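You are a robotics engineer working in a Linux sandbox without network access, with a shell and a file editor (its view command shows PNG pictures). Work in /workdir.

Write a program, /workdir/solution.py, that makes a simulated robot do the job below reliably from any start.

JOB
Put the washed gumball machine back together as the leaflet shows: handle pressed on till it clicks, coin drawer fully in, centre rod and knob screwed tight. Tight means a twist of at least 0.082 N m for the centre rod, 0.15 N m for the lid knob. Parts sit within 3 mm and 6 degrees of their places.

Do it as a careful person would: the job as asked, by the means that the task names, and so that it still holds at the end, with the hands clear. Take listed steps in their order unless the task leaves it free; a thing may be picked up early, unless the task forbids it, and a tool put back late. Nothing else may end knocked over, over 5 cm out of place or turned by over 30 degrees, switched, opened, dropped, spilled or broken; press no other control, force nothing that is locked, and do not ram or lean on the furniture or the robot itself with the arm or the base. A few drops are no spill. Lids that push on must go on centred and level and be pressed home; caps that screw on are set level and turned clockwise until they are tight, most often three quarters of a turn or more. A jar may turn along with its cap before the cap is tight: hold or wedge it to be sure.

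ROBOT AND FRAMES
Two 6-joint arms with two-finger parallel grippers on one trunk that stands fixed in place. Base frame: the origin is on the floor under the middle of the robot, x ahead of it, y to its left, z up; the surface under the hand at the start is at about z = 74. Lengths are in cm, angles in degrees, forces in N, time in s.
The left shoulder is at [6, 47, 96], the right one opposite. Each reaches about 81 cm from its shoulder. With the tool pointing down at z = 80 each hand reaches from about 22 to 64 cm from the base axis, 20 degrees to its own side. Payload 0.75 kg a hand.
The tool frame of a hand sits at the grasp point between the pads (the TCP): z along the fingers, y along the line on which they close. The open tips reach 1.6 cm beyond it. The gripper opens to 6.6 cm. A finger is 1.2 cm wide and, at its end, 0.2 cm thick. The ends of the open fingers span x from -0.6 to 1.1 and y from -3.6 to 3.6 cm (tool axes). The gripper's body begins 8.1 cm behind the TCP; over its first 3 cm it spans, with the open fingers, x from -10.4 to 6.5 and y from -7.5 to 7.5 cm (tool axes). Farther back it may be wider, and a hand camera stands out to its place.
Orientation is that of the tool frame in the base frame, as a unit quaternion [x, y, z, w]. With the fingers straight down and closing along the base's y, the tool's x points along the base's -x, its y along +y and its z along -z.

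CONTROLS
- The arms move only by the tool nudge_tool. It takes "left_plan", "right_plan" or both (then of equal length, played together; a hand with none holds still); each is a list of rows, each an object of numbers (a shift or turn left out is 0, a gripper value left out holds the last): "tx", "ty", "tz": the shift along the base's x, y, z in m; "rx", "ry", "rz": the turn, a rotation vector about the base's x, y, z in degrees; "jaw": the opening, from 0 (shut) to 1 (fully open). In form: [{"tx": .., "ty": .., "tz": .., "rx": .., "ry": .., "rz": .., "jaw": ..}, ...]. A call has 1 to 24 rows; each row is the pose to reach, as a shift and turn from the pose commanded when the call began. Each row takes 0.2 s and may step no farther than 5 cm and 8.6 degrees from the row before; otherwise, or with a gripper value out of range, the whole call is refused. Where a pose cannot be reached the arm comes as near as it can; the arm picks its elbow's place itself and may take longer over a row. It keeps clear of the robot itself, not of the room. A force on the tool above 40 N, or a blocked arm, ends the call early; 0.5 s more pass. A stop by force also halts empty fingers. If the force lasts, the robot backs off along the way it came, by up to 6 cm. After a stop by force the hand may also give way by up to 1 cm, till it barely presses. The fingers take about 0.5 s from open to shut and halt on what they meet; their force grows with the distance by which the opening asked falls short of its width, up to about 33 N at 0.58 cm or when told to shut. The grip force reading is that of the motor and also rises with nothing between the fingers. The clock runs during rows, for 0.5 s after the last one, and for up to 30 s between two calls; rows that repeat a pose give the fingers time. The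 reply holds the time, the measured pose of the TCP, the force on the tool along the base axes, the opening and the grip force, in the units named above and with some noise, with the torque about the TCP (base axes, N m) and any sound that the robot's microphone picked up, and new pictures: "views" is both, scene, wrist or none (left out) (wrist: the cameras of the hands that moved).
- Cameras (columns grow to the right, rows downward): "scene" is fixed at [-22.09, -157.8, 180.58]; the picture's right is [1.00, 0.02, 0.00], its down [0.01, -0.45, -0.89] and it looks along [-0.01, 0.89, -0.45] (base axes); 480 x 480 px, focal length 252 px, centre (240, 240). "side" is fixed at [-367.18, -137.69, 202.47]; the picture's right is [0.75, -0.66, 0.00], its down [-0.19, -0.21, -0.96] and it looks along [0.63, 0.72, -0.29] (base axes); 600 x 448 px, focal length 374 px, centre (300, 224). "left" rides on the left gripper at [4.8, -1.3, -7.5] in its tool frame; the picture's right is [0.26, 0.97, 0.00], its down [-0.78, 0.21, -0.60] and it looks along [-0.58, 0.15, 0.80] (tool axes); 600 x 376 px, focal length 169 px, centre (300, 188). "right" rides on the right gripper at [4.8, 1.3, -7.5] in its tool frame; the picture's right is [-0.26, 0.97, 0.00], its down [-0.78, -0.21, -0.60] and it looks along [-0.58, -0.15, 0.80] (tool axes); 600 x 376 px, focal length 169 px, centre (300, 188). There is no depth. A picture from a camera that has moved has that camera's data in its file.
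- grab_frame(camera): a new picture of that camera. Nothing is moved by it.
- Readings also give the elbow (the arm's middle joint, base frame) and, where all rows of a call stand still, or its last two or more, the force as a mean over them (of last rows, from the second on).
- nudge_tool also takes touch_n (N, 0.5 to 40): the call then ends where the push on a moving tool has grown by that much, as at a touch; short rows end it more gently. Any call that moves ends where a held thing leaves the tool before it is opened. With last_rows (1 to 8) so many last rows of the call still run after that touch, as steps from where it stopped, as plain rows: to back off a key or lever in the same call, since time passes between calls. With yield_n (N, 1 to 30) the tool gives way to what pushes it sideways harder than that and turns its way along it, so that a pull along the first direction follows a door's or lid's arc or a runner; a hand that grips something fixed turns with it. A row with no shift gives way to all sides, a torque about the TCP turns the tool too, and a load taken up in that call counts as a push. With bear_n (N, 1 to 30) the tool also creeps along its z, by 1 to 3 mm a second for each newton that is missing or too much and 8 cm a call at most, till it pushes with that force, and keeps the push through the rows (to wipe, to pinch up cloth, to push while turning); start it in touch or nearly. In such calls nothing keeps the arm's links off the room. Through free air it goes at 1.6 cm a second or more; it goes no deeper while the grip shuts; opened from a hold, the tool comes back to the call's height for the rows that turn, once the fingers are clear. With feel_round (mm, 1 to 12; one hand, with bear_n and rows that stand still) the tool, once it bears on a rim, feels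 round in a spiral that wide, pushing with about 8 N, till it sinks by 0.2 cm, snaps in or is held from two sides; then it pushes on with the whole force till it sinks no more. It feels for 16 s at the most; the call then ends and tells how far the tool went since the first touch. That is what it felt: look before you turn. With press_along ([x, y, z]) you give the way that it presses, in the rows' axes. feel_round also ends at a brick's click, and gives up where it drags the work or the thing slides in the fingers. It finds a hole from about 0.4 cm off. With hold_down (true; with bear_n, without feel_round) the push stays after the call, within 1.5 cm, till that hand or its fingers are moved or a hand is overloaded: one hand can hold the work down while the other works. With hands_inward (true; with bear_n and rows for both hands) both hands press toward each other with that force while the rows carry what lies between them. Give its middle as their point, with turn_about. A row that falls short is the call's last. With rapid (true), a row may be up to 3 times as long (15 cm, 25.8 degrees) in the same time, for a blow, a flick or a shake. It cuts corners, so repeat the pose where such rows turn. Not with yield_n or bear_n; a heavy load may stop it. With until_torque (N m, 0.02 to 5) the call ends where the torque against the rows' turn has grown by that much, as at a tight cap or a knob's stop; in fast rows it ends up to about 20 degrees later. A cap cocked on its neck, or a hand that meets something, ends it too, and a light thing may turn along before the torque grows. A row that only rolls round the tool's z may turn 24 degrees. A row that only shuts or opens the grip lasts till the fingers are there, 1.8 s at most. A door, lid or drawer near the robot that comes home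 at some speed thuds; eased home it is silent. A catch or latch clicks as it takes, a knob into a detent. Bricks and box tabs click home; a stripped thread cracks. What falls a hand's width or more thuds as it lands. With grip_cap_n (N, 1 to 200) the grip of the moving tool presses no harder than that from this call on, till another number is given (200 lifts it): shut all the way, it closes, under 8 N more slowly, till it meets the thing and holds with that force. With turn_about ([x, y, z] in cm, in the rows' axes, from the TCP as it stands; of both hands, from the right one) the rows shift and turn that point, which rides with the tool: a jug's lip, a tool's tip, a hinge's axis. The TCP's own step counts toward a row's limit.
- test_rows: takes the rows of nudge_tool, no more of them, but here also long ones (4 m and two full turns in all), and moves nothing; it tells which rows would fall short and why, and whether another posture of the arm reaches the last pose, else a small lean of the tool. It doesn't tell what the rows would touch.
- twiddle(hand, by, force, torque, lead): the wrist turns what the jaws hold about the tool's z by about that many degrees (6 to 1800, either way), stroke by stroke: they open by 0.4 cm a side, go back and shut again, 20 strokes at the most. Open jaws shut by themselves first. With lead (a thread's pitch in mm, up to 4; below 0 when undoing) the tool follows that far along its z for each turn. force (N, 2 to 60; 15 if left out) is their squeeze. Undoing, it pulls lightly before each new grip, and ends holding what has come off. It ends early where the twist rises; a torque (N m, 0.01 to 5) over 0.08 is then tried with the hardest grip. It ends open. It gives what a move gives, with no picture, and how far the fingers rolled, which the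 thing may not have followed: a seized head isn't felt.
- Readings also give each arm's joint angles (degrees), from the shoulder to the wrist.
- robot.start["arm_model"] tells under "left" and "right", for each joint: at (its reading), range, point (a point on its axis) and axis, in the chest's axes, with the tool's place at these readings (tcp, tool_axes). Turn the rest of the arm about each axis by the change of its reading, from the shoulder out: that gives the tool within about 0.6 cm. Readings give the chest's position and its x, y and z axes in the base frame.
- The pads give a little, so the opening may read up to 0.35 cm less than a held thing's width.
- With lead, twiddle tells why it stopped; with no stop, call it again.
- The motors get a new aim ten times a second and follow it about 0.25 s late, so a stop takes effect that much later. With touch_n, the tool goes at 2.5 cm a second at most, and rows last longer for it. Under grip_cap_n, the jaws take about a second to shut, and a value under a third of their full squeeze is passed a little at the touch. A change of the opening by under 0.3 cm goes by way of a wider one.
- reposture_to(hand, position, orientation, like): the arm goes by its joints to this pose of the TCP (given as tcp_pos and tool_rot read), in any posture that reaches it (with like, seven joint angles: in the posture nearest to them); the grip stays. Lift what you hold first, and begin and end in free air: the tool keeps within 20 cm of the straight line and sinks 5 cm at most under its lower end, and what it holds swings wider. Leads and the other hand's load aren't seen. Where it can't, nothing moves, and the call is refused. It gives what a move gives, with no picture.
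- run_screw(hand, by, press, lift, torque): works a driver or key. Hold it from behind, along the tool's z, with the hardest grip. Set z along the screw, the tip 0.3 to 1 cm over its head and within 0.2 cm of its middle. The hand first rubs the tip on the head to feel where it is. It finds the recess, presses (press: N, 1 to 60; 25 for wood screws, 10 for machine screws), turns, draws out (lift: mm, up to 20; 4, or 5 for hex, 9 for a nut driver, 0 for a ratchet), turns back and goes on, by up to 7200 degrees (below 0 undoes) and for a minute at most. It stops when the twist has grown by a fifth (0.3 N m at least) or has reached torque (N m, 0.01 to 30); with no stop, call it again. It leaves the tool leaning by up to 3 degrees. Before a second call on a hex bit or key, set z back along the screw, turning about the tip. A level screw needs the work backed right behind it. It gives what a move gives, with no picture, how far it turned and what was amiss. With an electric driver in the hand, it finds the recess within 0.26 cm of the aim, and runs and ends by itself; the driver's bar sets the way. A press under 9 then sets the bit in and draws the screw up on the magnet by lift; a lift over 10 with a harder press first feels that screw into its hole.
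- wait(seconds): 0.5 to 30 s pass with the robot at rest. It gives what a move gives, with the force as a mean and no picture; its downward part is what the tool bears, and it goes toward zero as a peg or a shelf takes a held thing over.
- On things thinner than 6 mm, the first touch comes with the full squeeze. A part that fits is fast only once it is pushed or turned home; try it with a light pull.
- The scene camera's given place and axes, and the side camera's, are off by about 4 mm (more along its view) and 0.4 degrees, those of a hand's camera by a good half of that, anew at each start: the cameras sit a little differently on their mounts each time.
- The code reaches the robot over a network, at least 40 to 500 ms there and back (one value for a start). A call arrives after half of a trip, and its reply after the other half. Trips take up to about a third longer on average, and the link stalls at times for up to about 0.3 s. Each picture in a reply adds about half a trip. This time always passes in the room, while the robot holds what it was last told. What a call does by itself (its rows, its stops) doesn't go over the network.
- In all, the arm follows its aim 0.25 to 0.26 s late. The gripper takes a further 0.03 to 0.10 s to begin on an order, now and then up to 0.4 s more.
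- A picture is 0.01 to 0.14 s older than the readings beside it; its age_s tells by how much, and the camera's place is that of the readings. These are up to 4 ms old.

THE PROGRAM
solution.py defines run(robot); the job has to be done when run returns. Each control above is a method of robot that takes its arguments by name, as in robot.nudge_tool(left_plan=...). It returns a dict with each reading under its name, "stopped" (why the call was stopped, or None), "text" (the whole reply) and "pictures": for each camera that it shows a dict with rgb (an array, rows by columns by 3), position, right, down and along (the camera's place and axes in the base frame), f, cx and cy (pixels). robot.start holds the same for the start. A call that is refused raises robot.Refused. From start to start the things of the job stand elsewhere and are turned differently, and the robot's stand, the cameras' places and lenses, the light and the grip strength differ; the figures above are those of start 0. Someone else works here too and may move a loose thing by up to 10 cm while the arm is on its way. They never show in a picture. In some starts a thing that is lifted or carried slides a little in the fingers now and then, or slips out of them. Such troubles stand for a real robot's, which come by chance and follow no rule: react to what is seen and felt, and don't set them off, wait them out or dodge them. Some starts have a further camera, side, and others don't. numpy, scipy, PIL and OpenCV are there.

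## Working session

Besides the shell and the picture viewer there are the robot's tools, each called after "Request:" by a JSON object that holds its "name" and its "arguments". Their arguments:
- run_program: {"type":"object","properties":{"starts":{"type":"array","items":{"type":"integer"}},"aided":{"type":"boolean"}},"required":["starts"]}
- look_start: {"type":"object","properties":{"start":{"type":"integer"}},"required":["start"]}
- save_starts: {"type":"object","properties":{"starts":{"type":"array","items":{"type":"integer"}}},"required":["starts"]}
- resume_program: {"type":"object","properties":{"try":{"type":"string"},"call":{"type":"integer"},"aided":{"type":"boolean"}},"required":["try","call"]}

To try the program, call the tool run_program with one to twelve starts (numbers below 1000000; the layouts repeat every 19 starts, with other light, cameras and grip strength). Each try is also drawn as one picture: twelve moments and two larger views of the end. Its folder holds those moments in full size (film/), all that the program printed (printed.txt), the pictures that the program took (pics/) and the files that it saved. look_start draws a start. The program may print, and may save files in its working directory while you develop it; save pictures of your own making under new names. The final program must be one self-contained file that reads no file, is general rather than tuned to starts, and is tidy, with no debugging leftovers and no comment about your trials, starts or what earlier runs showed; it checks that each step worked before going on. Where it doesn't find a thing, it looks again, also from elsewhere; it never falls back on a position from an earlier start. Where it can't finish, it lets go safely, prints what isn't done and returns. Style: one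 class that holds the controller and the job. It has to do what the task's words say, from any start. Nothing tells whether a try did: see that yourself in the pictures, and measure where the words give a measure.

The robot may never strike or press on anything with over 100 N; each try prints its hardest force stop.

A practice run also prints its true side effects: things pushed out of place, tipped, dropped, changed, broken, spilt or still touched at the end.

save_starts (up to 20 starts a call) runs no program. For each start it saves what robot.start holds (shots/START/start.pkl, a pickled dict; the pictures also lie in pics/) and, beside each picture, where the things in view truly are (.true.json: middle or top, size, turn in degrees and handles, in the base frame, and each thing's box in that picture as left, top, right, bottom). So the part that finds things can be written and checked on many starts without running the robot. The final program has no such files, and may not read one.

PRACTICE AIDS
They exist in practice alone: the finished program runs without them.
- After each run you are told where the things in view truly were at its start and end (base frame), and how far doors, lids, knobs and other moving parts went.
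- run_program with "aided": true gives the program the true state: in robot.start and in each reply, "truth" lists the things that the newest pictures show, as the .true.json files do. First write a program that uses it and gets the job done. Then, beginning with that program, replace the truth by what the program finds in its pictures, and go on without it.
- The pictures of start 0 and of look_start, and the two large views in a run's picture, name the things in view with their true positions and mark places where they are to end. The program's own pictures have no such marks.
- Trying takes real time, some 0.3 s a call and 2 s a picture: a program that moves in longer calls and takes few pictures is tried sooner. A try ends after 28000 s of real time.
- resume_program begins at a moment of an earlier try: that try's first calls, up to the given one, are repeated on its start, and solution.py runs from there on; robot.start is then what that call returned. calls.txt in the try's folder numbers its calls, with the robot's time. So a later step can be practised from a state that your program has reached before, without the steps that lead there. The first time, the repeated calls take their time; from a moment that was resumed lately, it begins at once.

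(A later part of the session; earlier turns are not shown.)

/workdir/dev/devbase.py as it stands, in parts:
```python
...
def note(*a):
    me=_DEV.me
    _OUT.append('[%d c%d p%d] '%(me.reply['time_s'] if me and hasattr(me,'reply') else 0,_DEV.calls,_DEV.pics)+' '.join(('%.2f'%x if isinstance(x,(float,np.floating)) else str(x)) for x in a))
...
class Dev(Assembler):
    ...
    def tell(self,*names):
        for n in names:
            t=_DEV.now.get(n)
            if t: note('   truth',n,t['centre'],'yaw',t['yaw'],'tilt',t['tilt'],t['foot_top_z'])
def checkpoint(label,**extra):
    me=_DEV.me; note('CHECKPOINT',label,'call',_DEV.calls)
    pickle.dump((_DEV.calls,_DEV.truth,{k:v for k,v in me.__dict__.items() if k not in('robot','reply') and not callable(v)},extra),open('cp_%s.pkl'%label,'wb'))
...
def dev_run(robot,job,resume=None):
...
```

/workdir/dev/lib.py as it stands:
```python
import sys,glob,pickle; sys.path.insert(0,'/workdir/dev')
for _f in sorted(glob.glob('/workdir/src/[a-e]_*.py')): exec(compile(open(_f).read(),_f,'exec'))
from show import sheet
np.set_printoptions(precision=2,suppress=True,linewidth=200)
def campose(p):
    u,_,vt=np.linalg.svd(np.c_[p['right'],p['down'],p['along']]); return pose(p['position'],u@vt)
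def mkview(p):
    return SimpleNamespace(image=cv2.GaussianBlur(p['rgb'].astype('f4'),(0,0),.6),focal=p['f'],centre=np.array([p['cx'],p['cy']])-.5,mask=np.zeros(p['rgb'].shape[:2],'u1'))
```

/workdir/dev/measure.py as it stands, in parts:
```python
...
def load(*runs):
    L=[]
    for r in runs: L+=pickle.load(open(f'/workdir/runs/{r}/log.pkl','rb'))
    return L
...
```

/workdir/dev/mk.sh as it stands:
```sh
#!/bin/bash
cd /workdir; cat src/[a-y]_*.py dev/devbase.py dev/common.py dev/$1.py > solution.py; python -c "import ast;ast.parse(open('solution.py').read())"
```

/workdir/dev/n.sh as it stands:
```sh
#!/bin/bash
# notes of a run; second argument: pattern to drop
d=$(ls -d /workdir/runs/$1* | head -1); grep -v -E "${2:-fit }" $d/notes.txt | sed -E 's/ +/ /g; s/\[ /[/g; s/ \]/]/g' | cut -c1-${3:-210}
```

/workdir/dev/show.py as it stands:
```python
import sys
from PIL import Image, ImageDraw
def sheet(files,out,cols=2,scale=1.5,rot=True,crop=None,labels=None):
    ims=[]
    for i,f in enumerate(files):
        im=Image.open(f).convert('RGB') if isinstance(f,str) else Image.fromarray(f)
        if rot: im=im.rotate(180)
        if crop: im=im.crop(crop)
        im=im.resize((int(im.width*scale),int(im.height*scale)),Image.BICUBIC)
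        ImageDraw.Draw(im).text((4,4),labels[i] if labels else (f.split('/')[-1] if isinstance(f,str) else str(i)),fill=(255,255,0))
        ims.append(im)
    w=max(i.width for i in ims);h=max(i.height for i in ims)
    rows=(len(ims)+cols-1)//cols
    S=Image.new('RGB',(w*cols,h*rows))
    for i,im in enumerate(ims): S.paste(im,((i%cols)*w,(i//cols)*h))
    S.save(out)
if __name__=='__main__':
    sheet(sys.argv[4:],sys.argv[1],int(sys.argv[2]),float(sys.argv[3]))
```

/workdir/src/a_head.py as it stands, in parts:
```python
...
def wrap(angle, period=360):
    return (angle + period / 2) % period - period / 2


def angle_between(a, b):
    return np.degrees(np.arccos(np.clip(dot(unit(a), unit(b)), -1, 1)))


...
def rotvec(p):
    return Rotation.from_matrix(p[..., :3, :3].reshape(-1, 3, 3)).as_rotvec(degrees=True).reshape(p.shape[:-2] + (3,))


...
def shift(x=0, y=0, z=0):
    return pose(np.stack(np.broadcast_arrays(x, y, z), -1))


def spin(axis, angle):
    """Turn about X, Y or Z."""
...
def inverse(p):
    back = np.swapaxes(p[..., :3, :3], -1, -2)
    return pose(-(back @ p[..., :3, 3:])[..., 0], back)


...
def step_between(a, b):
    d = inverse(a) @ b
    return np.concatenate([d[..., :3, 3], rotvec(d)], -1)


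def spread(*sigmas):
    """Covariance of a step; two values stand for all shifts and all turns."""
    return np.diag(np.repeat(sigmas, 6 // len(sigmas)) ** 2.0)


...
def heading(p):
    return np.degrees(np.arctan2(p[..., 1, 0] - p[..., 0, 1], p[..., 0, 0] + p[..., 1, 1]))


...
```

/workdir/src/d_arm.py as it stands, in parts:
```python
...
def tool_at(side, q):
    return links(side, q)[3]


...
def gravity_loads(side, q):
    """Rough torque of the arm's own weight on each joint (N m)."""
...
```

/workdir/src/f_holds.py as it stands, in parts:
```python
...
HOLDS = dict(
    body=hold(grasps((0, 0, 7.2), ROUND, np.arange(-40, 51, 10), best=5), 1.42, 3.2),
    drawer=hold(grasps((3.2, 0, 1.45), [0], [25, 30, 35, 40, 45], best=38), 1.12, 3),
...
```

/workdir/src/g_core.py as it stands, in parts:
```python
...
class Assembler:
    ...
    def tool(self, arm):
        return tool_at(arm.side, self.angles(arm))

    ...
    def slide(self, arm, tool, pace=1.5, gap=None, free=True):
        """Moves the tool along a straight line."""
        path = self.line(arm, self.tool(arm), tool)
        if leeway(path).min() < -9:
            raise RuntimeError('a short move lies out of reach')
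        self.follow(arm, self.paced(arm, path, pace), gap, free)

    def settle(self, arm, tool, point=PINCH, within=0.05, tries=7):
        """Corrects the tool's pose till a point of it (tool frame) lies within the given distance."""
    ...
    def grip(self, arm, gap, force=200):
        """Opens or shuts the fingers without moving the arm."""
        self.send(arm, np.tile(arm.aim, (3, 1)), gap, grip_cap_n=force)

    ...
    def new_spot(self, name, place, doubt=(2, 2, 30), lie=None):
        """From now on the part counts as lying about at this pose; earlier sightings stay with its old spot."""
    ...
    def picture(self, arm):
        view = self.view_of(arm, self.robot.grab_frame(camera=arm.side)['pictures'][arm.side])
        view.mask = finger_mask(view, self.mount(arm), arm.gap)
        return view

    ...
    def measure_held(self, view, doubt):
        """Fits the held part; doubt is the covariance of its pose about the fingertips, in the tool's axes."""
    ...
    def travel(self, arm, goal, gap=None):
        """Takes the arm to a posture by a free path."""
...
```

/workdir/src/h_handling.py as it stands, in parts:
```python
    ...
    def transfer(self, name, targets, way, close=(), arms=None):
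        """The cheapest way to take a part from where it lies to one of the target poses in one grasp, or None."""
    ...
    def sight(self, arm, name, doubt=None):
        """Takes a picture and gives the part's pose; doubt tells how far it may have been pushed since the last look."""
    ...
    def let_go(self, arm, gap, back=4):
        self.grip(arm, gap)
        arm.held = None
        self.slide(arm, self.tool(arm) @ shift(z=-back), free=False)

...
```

```bash
cd /workdir && dev/n.sh 013 | cut -d' ' -f2,4-
```

```text
c39 lift 1 want [44.28 -4.24] -8.20 lag [0.45 0.32 0.35] 3.41 tilt 0.40 [8.3, 11.1, -6.3] hold [-0. 0.09 -0.36 1.14 -0.64 -3.4]
c39 truth body [43.6, -5.0, 78.5] yaw -12.00 tilt 0 [74.0, 83.0]
c41 lift 0 want [39.28 -8.24] -8.20 lag [-0.3 -0.11 0.3] 6.22 tilt 0.41 [0.0, -1.4, -0.1] hold [-0.13 -0.06 -0.36 -0.37 0.72 -6.04]
c41 truth body [39.3, -8.6, 78.5] yaw -14.00 tilt 0 [74.0, 83.0]
c43 lift 0 want [35.28 -3.24] -8.20 lag [-1.31 1.06 0.23] 7.10 tilt 0.64 [-1.2, -16.4, 0.5] hold [-0.1 0.02 -0.36 0.28 0.51 -5.38]
c43 truth body [36.3, -4.7, 78.6] yaw -15.00 tilt 0 [74.0, 83.1]
c46 lift 0 want [35.28 -3.24] -58.20 lag [-0.64 0.64 0.26] -2.07 tilt 0.18 [1.6, -6.5, -1.1] hold [-0.04 0.1 -0.31 0.48 0.81 2.12]
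c46 truth body [35.7, -4.3, 78.5] yaw -22.00 tilt 0 [74.0, 83.0]
c49 lift 0 want [35.28 -3.24] -8.20 lag [-1.04 0.44 0.29] 10.16 tilt 0.45 [8.3, 5.7, 0.0] hold [0.11 0.16 -0.3 0.4 0.67 -8.11]
c49 truth body [36.0, -4.2, 78.5] yaw -18.00 tilt 0 [74.0, 83.0]
c51 lift 0 want [44.28 -4.24] -8.20 lag [0.95 -0.8 0.35] 6.01 tilt 0.55 [-1.3, 7.4, 0.8] hold [0.19 0.11 -0.27 0.16 -0.41 -6.53]
c51 truth body [43.3, -4.0, 78.5] yaw -14.00 tilt 0 [74.0, 83.0]
c53 lift 1.50 want [39.28 -8.24] -8.20 lag [-0.06 0.09 0.26] 6.66 tilt 0.17 [8.9, 12.4, -12.3] hold [0.28 0.26 -0.28 1.32 -0.93 -6.15]
c53 truth body [39.0, -8.8, 78.5] yaw -15.00 tilt 0 [74.0, 83.1]
c55 lift 1.50 want [35.28 -3.24] -8.20 lag [-0.14 0.66 0.12] 6.09 tilt 1.04 [0.1, -1.6, -7.0] hold [0.32 0.22 -0.31 1.09 -1.22 -5.74]
c55 truth body [35.0, -4.3, 78.7] yaw -14.00 tilt 1 [74.0, 83.3]
c58 lift 1.50 want [35.28 -3.24] -58.20 lag [0.57 0.19 0.17] 3.66 tilt 0.72 [-3.0, -2.6, -9.6] hold [-0.05 0.16 -0.47 1.36 0.27 -4.07]
c58 truth body [34.4, -3.8, 78.6] yaw -26.00 tilt 1 [74.0, 83.2]
c61 lift 1.50 want [35.28 -3.24] -8.20 lag [0.34 0.37 0.29] 15.47 tilt 0.89 [4.5, 8.7, -9.2] hold [0.03 -0. -0.61 0.54 -0.98 -14.75]
c61 truth body [34.6, -4.0, 78.5] yaw -23.00 tilt 0 [74.0, 83.0]
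c63 lift 1.50 want [44.28 -4.24] -8.20 lag [0.86 0.17 0.33] 9.94 tilt 0.46 [-11.9, -12.8, -10.6] hold [0.11 0.1 -0.63 1.31 -1.46 -9.99]
c63 truth body [43.1, -4.9, 78.5] yaw -18.00 tilt 0 [74.0, 83.0]
c63 real 58.74 cpu 6.50
```

```bash
cd /workdir && grep fit runs/013_start0/notes.txt | cut -d' ' -f7-14 | awk '{printf "%s:%s ", $4,$6}'; echo; python - <<'E'
exec(open('/workdir/dev/lib.py').read())
wr=pickle.load(open('runs/013_start0/log.pkl','rb'))['wr']
T=[];L=[];G=[]
for w in wr:
    q=w['read']; tools=tool_at('right',q+np.r_[np.zeros((1,6)),np.eye(6)]*.01)
    J=np.c_[(tools[1:,:3,3]-tools[0,:3,3])/100,np.radians(rotvec(tools[1:]@inverse(tools[0])))]/np.radians(.01)
    T.append(J@np.r_[w['F'],w['M']]); L.append(w['aim']-q); G.append(gravity_loads('right',q))
T,L,G=map(np.array,(T,L,G))
for j in range(6):
    A=np.c_[L[:,j]-L[:,j].mean(),np.ones(len(L))]; c=np.linalg.lstsq(A,T[:,j],rcond=None)[0]; print(j,'Nm/deg',c,'res %.2f'%(T[:,j]-A@c).std(),'lead mean %.2f sd %.2f'%(L[:,j].mean(),L[:,j].std()),G[:,j].mean())
E
```

```text
0:0.67 1:0.63 2:0.65 3:0.38 4:0.63 5:0.62 6:0.62 7:0.63 8:0.39 9:0.67 10:0.67 
0 Nm/deg [-2.85 -0.4 ] res 0.46 lead mean 0.16 sd 0.65 0.0
1 Nm/deg [-3.56  2.64] res 1.69 lead mean -2.11 sd 0.65 8.796927905314895
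2 Nm/deg [-2.21  1.22] res 3.28 lead mean -0.66 sd 0.22 3.540039098655707
3 Nm/deg [-1.16  0.04] res 0.11 lead mean -0.06 sd 0.51 0.10128629450402847
4 Nm/deg [-4.2   0.03] res 1.42 lead mean 0.00 sd 0.33 0.05637519778136635
5 Nm/deg [-0.26  0.03] res 0.08 lead mean -0.18 sd 0.47 0.0
```

```bash
cd /workdir && sed -i 's/    body=hold(grasps((0, 0, 7.2), ROUND, np.arange(-40, 51, 10), best=5), 1.42, 3.2),/    body=hold(grasps((0, 6.2, 7.4), [0, 180], np.arange(-30, 41, 10), about=[45, 135, 225, 315]), 2.8, 5),/' src/f_holds.py && cat > dev/x5.py <<'E'
def job(me):
    plan=me.transfer('body',[shift(36,-4,74)@spin(Z,a) for a in (-58,)],1*Z); arm=plan.arm; name='body'; note(arm.side,plan.before,plan.grasp[:3,3])
    me.travel(arm,plan.before,5)
    for back in (1.6,0):
        place=me.sight(arm,name); me.slide(arm,place@plan.grasp@shift(z=-back))
    me.settle(arm,place@plan.grasp,within=.1); me.grip(arm,0); arm.held,arm.hold=name,inverse(me.tool(arm))@place; T=me.tool(arm)
    me.measure_held(me.picture(arm),spread(.2,3)); note(arm.gap,step_between(inverse(plan.grasp),arm.hold))
    P=me.tool(arm)@arm.hold; hold=arm.hold
    def go(P,lift):
        me.slide(arm,shift(z=lift)@P@inverse(hold),pace=1,free=False); F=me.reply[arm.side+'_contact_force']
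        me.measure_held(me.picture(arm),spread(.2,.1,.2,2,3,10)); d=(me.tool(arm)@arm.hold); note('lift',lift,'want',P[:2,3],heading(P),'lag',(P-d)[:3,3],wrap(heading(P)-heading(d)),'tilt',angle_between(d[:3,2],Z),F,'hold',step_between(hold,arm.hold),arm.gap); me.tell('body')
    for D,a in (((-8,0),0),((0,0),-50),((0,0),50),((4,2),-20),((-3,-2),-30)):
        P=shift(*D)@P@spin(Z,a); go(P,0)
    me.new_spot('body',me.tool(arm)@arm.hold,(.4,.4,3)); me.let_go(arm,5); me.sight(arm,'body'); checkpoint('moved')
def run(robot): dev_run(robot,job,'012*/cp_cal')
E
dev/mk.sh x5
```

```text
(no output)
```

Request:
{"name": "resume_program", "arguments": {"try": "012_start0", "call": 27, "aided": true}}

```text
start 0: the program ran to its end; ended at 146 s after 24 calls; force stops 0; side effects: none; picture: runs/014_start0/film.png
truly, at the start (base frame, cm): gumball machine body middle [43.9, -4.8, 78.5], turned -8.0 degrees; coin drawer middle [36.2, -29.2, 75.3], turned -167.0 degrees; gumball chute middle [62.3, 0.1, 75.7], turned 102.0 degrees; coin plate middle [45.8, -16.7, 74.8], turned -74.0 degrees; dispensing wheel middle [36.5, 14.1, 75.0], turned -152.0 degrees; baffle plate middle [61.0, -30.3, 74.7], turned 98.0 degrees; globe ring middle [58.9, 29.9, 74.8], turned 136.0 degrees; gumball globe middle [55.9, 14.1, 79.0], turned 1.0 degrees; globe lid middle [37.7, 40.3, 75.1], turned 162.0 degrees; turning handle middle [62.7, -18.0, 75.2], turned 129.0 degrees; centre rod middle [47.3, -26.9, 81.9], turned -68.0 degrees; rod rest middle [47.3, -26.9, 75.5], turned -68.0 degrees
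truly, at the end (base frame, cm): gumball machine body middle [36.6, -3.6, 78.5], turned -12.0 degrees; coin drawer middle [36.2, -29.2, 75.3], turned -167.0 degrees; gumball chute middle [62.3, 0.1, 75.7], turned 102.0 degrees; coin plate middle [45.8, -16.7, 74.8], turned -74.0 degrees; dispensing wheel middle [36.5, 14.1, 75.0], turned -152.0 degrees; baffle plate middle [61.0, -30.3, 74.7], turned 98.0 degrees; globe ring middle [58.9, 29.9, 74.8], turned 136.0 degrees; gumball globe middle [55.9, 14.1, 79.0], turned 1.0 degrees; globe lid middle [37.7, 40.3, 75.1], turned 162.0 degrees; turning handle middle [62.7, -18.0, 75.2], turned 129.0 degrees; centre rod middle [47.3, -26.9, 81.9], turned -68.0 degrees; lid knob middle [53.7, -7.2, 74.9], turned 40.0 degrees; rod rest middle [47.3, -26.9, 75.5], turned -68.0 degrees; folded teal t-shirt middle [42.1, 64.0, 77.1], turned -89.0 degrees
EXC RuntimeError('the body is not where it was')
```

```bash
cd /workdir && dev/n.sh 014 | cut -d' ' -f2,4-
```

```text
c27 right [50.24 37.34 71.74 0. 70.91 -77.02] [-4.63 -4.14 8.4]
c36 2.83 [0.02 -0.27 -0.09 -0.57 0.46 -0.12]
c38 lift 0 want [36.04 -4.31] -7.77 lag [-1.36 0.5 -0.04] 0.86 tilt 0.66 [18.6, 16.2, 1.1] hold [0. -0.03 -0.01 -0.2 -0.02 0.02] 2.83
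c38 truth body [37.2, -5.3, 78.6] yaw -9.00 tilt 1 [74.0, 83.2]
c41 lift 0 want [36.04 -4.31] -57.77 lag [-0.37 1.16 0.22] 0.76 tilt 1.63 [-4.3, -19.1, -0.9] hold [0. -0.03 -0.01 -0.2 -0.02 0.02] 1.30
c41 truth body [35.5, -5.1, 78.5] yaw -31.00 tilt 0 [74.0, 83.0]
c44 lift 0 want [36.04 -4.31] -7.77 lag [-0.22 0.05 0.23] 1.85 tilt 0.58 [2.1, 3.0, 0.7] hold [0. -0.03 -0.01 -0.2 -0.02 0.02] 1.27
c44 truth body [35.7, -5.3, 78.5] yaw 14.00 tilt 0 [74.0, 83.0]
c46 lift 0 want [40.04 -2.31] -27.77 lag [1.04 0.49 0.48] -0.01 tilt 1.98 [-11.9, -12.7, 0.0] hold [0. -0.03 -0.01 -0.2 -0.02 0.02] 1.14
c46 truth body [38.2, -3.0, 78.5] yaw 3.00 tilt 0 [74.0, 83.0]
c48 lift 0 want [37.04 -4.31] -57.77 lag [-0.57 0.39 0.25] -0.69 tilt 0.57 [8.0, 6.8, 0.2] hold [0. -0.03 -0.01 -0.2 -0.02 0.02] 1.04
c48 truth body [36.6, -3.6, 78.5] yaw -12.00 tilt 0 [74.0, 83.0]
c51 EXC sight:1143 < job:1280 < dev_run:1242 RuntimeError('the body is not where it was')
c51 real 61.12 cpu 13.24
```

```bash
cd /workdir && sed -i 's/    body=hold(grasps((0, 6.2, 7.4).*/    body=hold(grasps((0, 5.15, 7.2), [0, 180], np.arange(-30, 41, 10), about=[0, 90, 180, 270]), 0.7, 3),/' src/f_holds.py && sed -i 's/plan.before,5)/plan.before,3)/; s/me.let_go(arm,5)/me.let_go(arm,3)/; s/(.4,.4,3)/(.7,.7,8)/' dev/x5.py && dev/mk.sh x5
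```

```text
(no output)
```

Request:
{"name": "resume_program", "arguments": {"try": "012_start0", "call": 27, "aided": true}}

```text
start 0: the program ran to its end; ended at 140 s after 24 calls; force stops 0; side effects: none; picture: runs/015_start0/film.png
truly, at the start (base frame, cm): gumball machine body middle [43.9, -4.8, 78.5], turned -8.0 degrees; coin drawer middle [36.2, -29.2, 75.3], turned -167.0 degrees; gumball chute middle [62.3, 0.1, 75.7], turned 102.0 degrees; coin plate middle [45.8, -16.7, 74.8], turned -74.0 degrees; dispensing wheel middle [36.5, 14.1, 75.0], turned -152.0 degrees; baffle plate middle [61.0, -30.3, 74.7], turned 98.0 degrees; globe ring middle [58.9, 29.9, 74.8], turned 136.0 degrees; gumball globe middle [55.9, 14.1, 79.0], turned 1.0 degrees; globe lid middle [37.7, 40.3, 75.1], turned 162.0 degrees; turning handle middle [62.7, -18.0, 75.2], turned 129.0 degrees; centre rod middle [47.3, -26.9, 81.9], turned -68.0 degrees; rod rest middle [47.3, -26.9, 75.5], turned -68.0 degrees
truly, at the end (base frame, cm): gumball machine body middle [37.5, -4.5, 78.5], turned -57.0 degrees; coin drawer middle [36.2, -29.2, 75.3], turned -167.0 degrees; gumball chute middle [62.3, 0.1, 75.7], turned 102.0 degrees; coin plate middle [45.8, -16.7, 74.8], turned -74.0 degrees; dispensing wheel middle [36.5, 14.1, 75.0], turned -152.0 degrees; baffle plate middle [61.0, -30.3, 74.7], turned 98.0 degrees; globe ring middle [58.9, 29.9, 74.8], turned 136.0 degrees; gumball globe middle [55.9, 14.1, 79.0], turned 1.0 degrees; globe lid middle [37.7, 40.3, 75.1], turned 162.0 degrees; centre rod middle [47.3, -26.9, 81.9], turned -68.0 degrees; lid knob middle [53.7, -7.2, 74.9], turned 40.0 degrees; rod rest middle [47.3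, -26.9, 75.5], turned -68.0 degrees; folded teal t-shirt middle [42.1, 64.0, 77.1], turned -89.0 degrees
```

```bash
cd /workdir && dev/n.sh 015 | cut -d' ' -f2,4-
```

```text
c27 right [45.72 40.81 65.82 0. 73.37 -126.55] [-0.35 -5.15 8.2]
c36 0.68 [0.08 -0.11 0.04 0.1 0.04 0.16]
c38 lift 0 want [36.21 -4.26] -7.54 lag [-1.41 0.39 -0.06] 3.75 tilt 0.30 [10.6, 4.6, -0.3] hold [0.01 -0.02 -0.03 -0.2 0.85 -1.28] 0.68
c38 truth body [37.4, -5.2, 78.5] yaw -11.00 tilt 0 [74.0, 83.0]
c41 lift 0 want [36.21 -4.26] -57.54 lag [-0.02 -0.4 -0.03] -9.23 tilt 0.16 [1.7, 1.0, -0.6] hold [-0.67 -0.01 0.05 0.16 0.75 7.66] 0.86
c41 truth body [35.8, -4.2, 78.5] yaw -49.00 tilt 0 [74.0, 83.0]
c44 lift 0 want [36.21 -4.26] -7.54 lag [-0.55 -0.09 -0.03] 2.87 tilt 0.25 [8.1, 10.0, 0.6] hold [0.15 -0.04 -0.03 -0.33 -0.05 -0.96] 0.66
c44 truth body [36.5, -4.7, 78.5] yaw -10.00 tilt 0 [74.0, 83.0]
c46 lift 0 want [40.21 -2.26] -27.54 lag [1.08 -0.16 0.] -5.67 tilt 0.19 [-11.3, -11.5, 0.7] hold [-0.3 0.12 0.12 1. -0.34 3.64] 0.75
c46 truth body [38.8, -2.5, 78.5] yaw -22.00 tilt 0 [74.0, 83.0]
c48 lift 0 want [37.21 -4.26] -57.54 lag [-0.68 -0.07 -0.02] -1.09 tilt 0.26 [10.8, 10.8, 0.8] hold [-0.09 -0.1 -0.09 -0.83 0.39 0.42] 0.69
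c48 truth body [37.5, -4.5, 78.5] yaw -57.00 tilt 0 [74.0, 83.0]
c51 CHECKPOINT moved call 51
c51 real 47.18 cpu 6.99
```

```bash
cd /workdir && python - <<'E'
import cv2,numpy as np
a=cv2.imread('shots/3/pics/000_scene.png'); b=cv2.imread('shots/8/pics/000_scene.png')
f=lambda i:cv2.resize(i[170:320,210:390],None,fx=3,fy=3,interpolation=cv2.INTER_CUBIC)
cv2.imwrite('/tmp/a.png',np.hstack([f(a),f(b)]))
E
ls shots/3/pics
```

```text
000_left.json
000_left.png
000_left.true.json
000_right.json
000_right.png
000_right.true.json
000_scene.json
000_scene.png
000_scene.true.json
000_side.json
000_side.png
000_side.true.json
```

View /tmp/a.png

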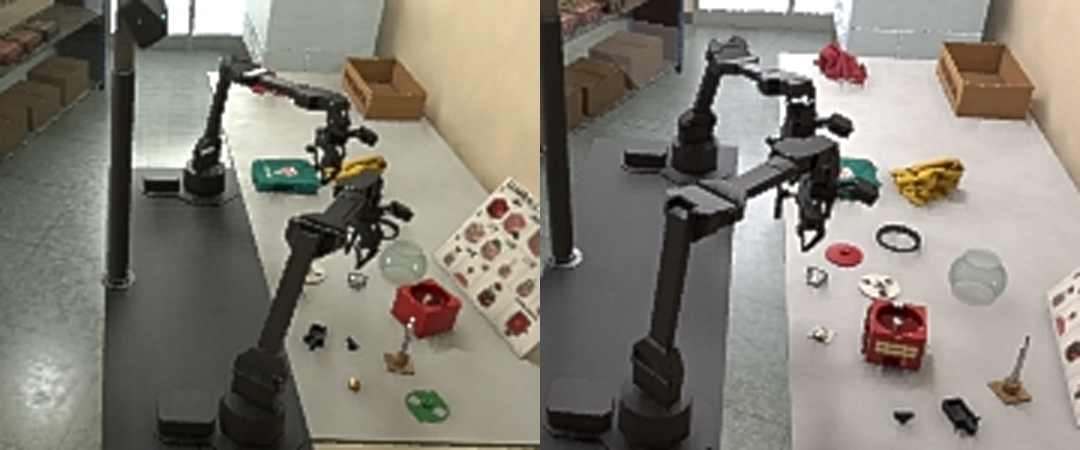

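```bash
cd /workdir && python - <<'E'
exec(open('/workdir/dev/lib.py').read())
for s,off,pts in ((8,540,[(737,148),(712,440),(700,168),(655,440),(590,138)]),(3,0,[(237,172),(303,440),(205,192),(245,440),(108,170)])):
    p=pickle.load(open(f'shots/{s}/start.pkl','rb'))['pictures']['scene']; C=campose(p)
    for z in (80,84,88):
        o=[]
        for u,v in pts:
            d=C[:3,:3]@[((u-off)/3+210-p['cx'])/p['f'],(v/3+170-p['cy'])/p['f'],1]; o.append((C[:3,3]+d*(z-C[2,3])/d[2])[:2].round(0))
        print(s,z,*o)
E
```

```text
8 80 [19. 69.] [ 18. -45.] [ 9. 55.] [  7. -46.] [-25.  70.]
8 84 [19. 61.] [ 18. -49.] [ 9. 48.] [  8. -50.] [-24.  62.]
8 88 [19. 54.] [ 18. -52.] [10. 41.] [  8. -54.] [-22.  54.]
3 80 [19. 67.] [ 17. -46.] [ 7. 53.] [  5. -47.] [-24.  67.]
3 84 [18. 60.] [ 15. -50.] [ 6. 47.] [  4. -50.] [-24.  60.]
3 88 [16. 53.] [ 14. -53.] [ 5. 40.] [  3. -54.] [-24.  53.]
```

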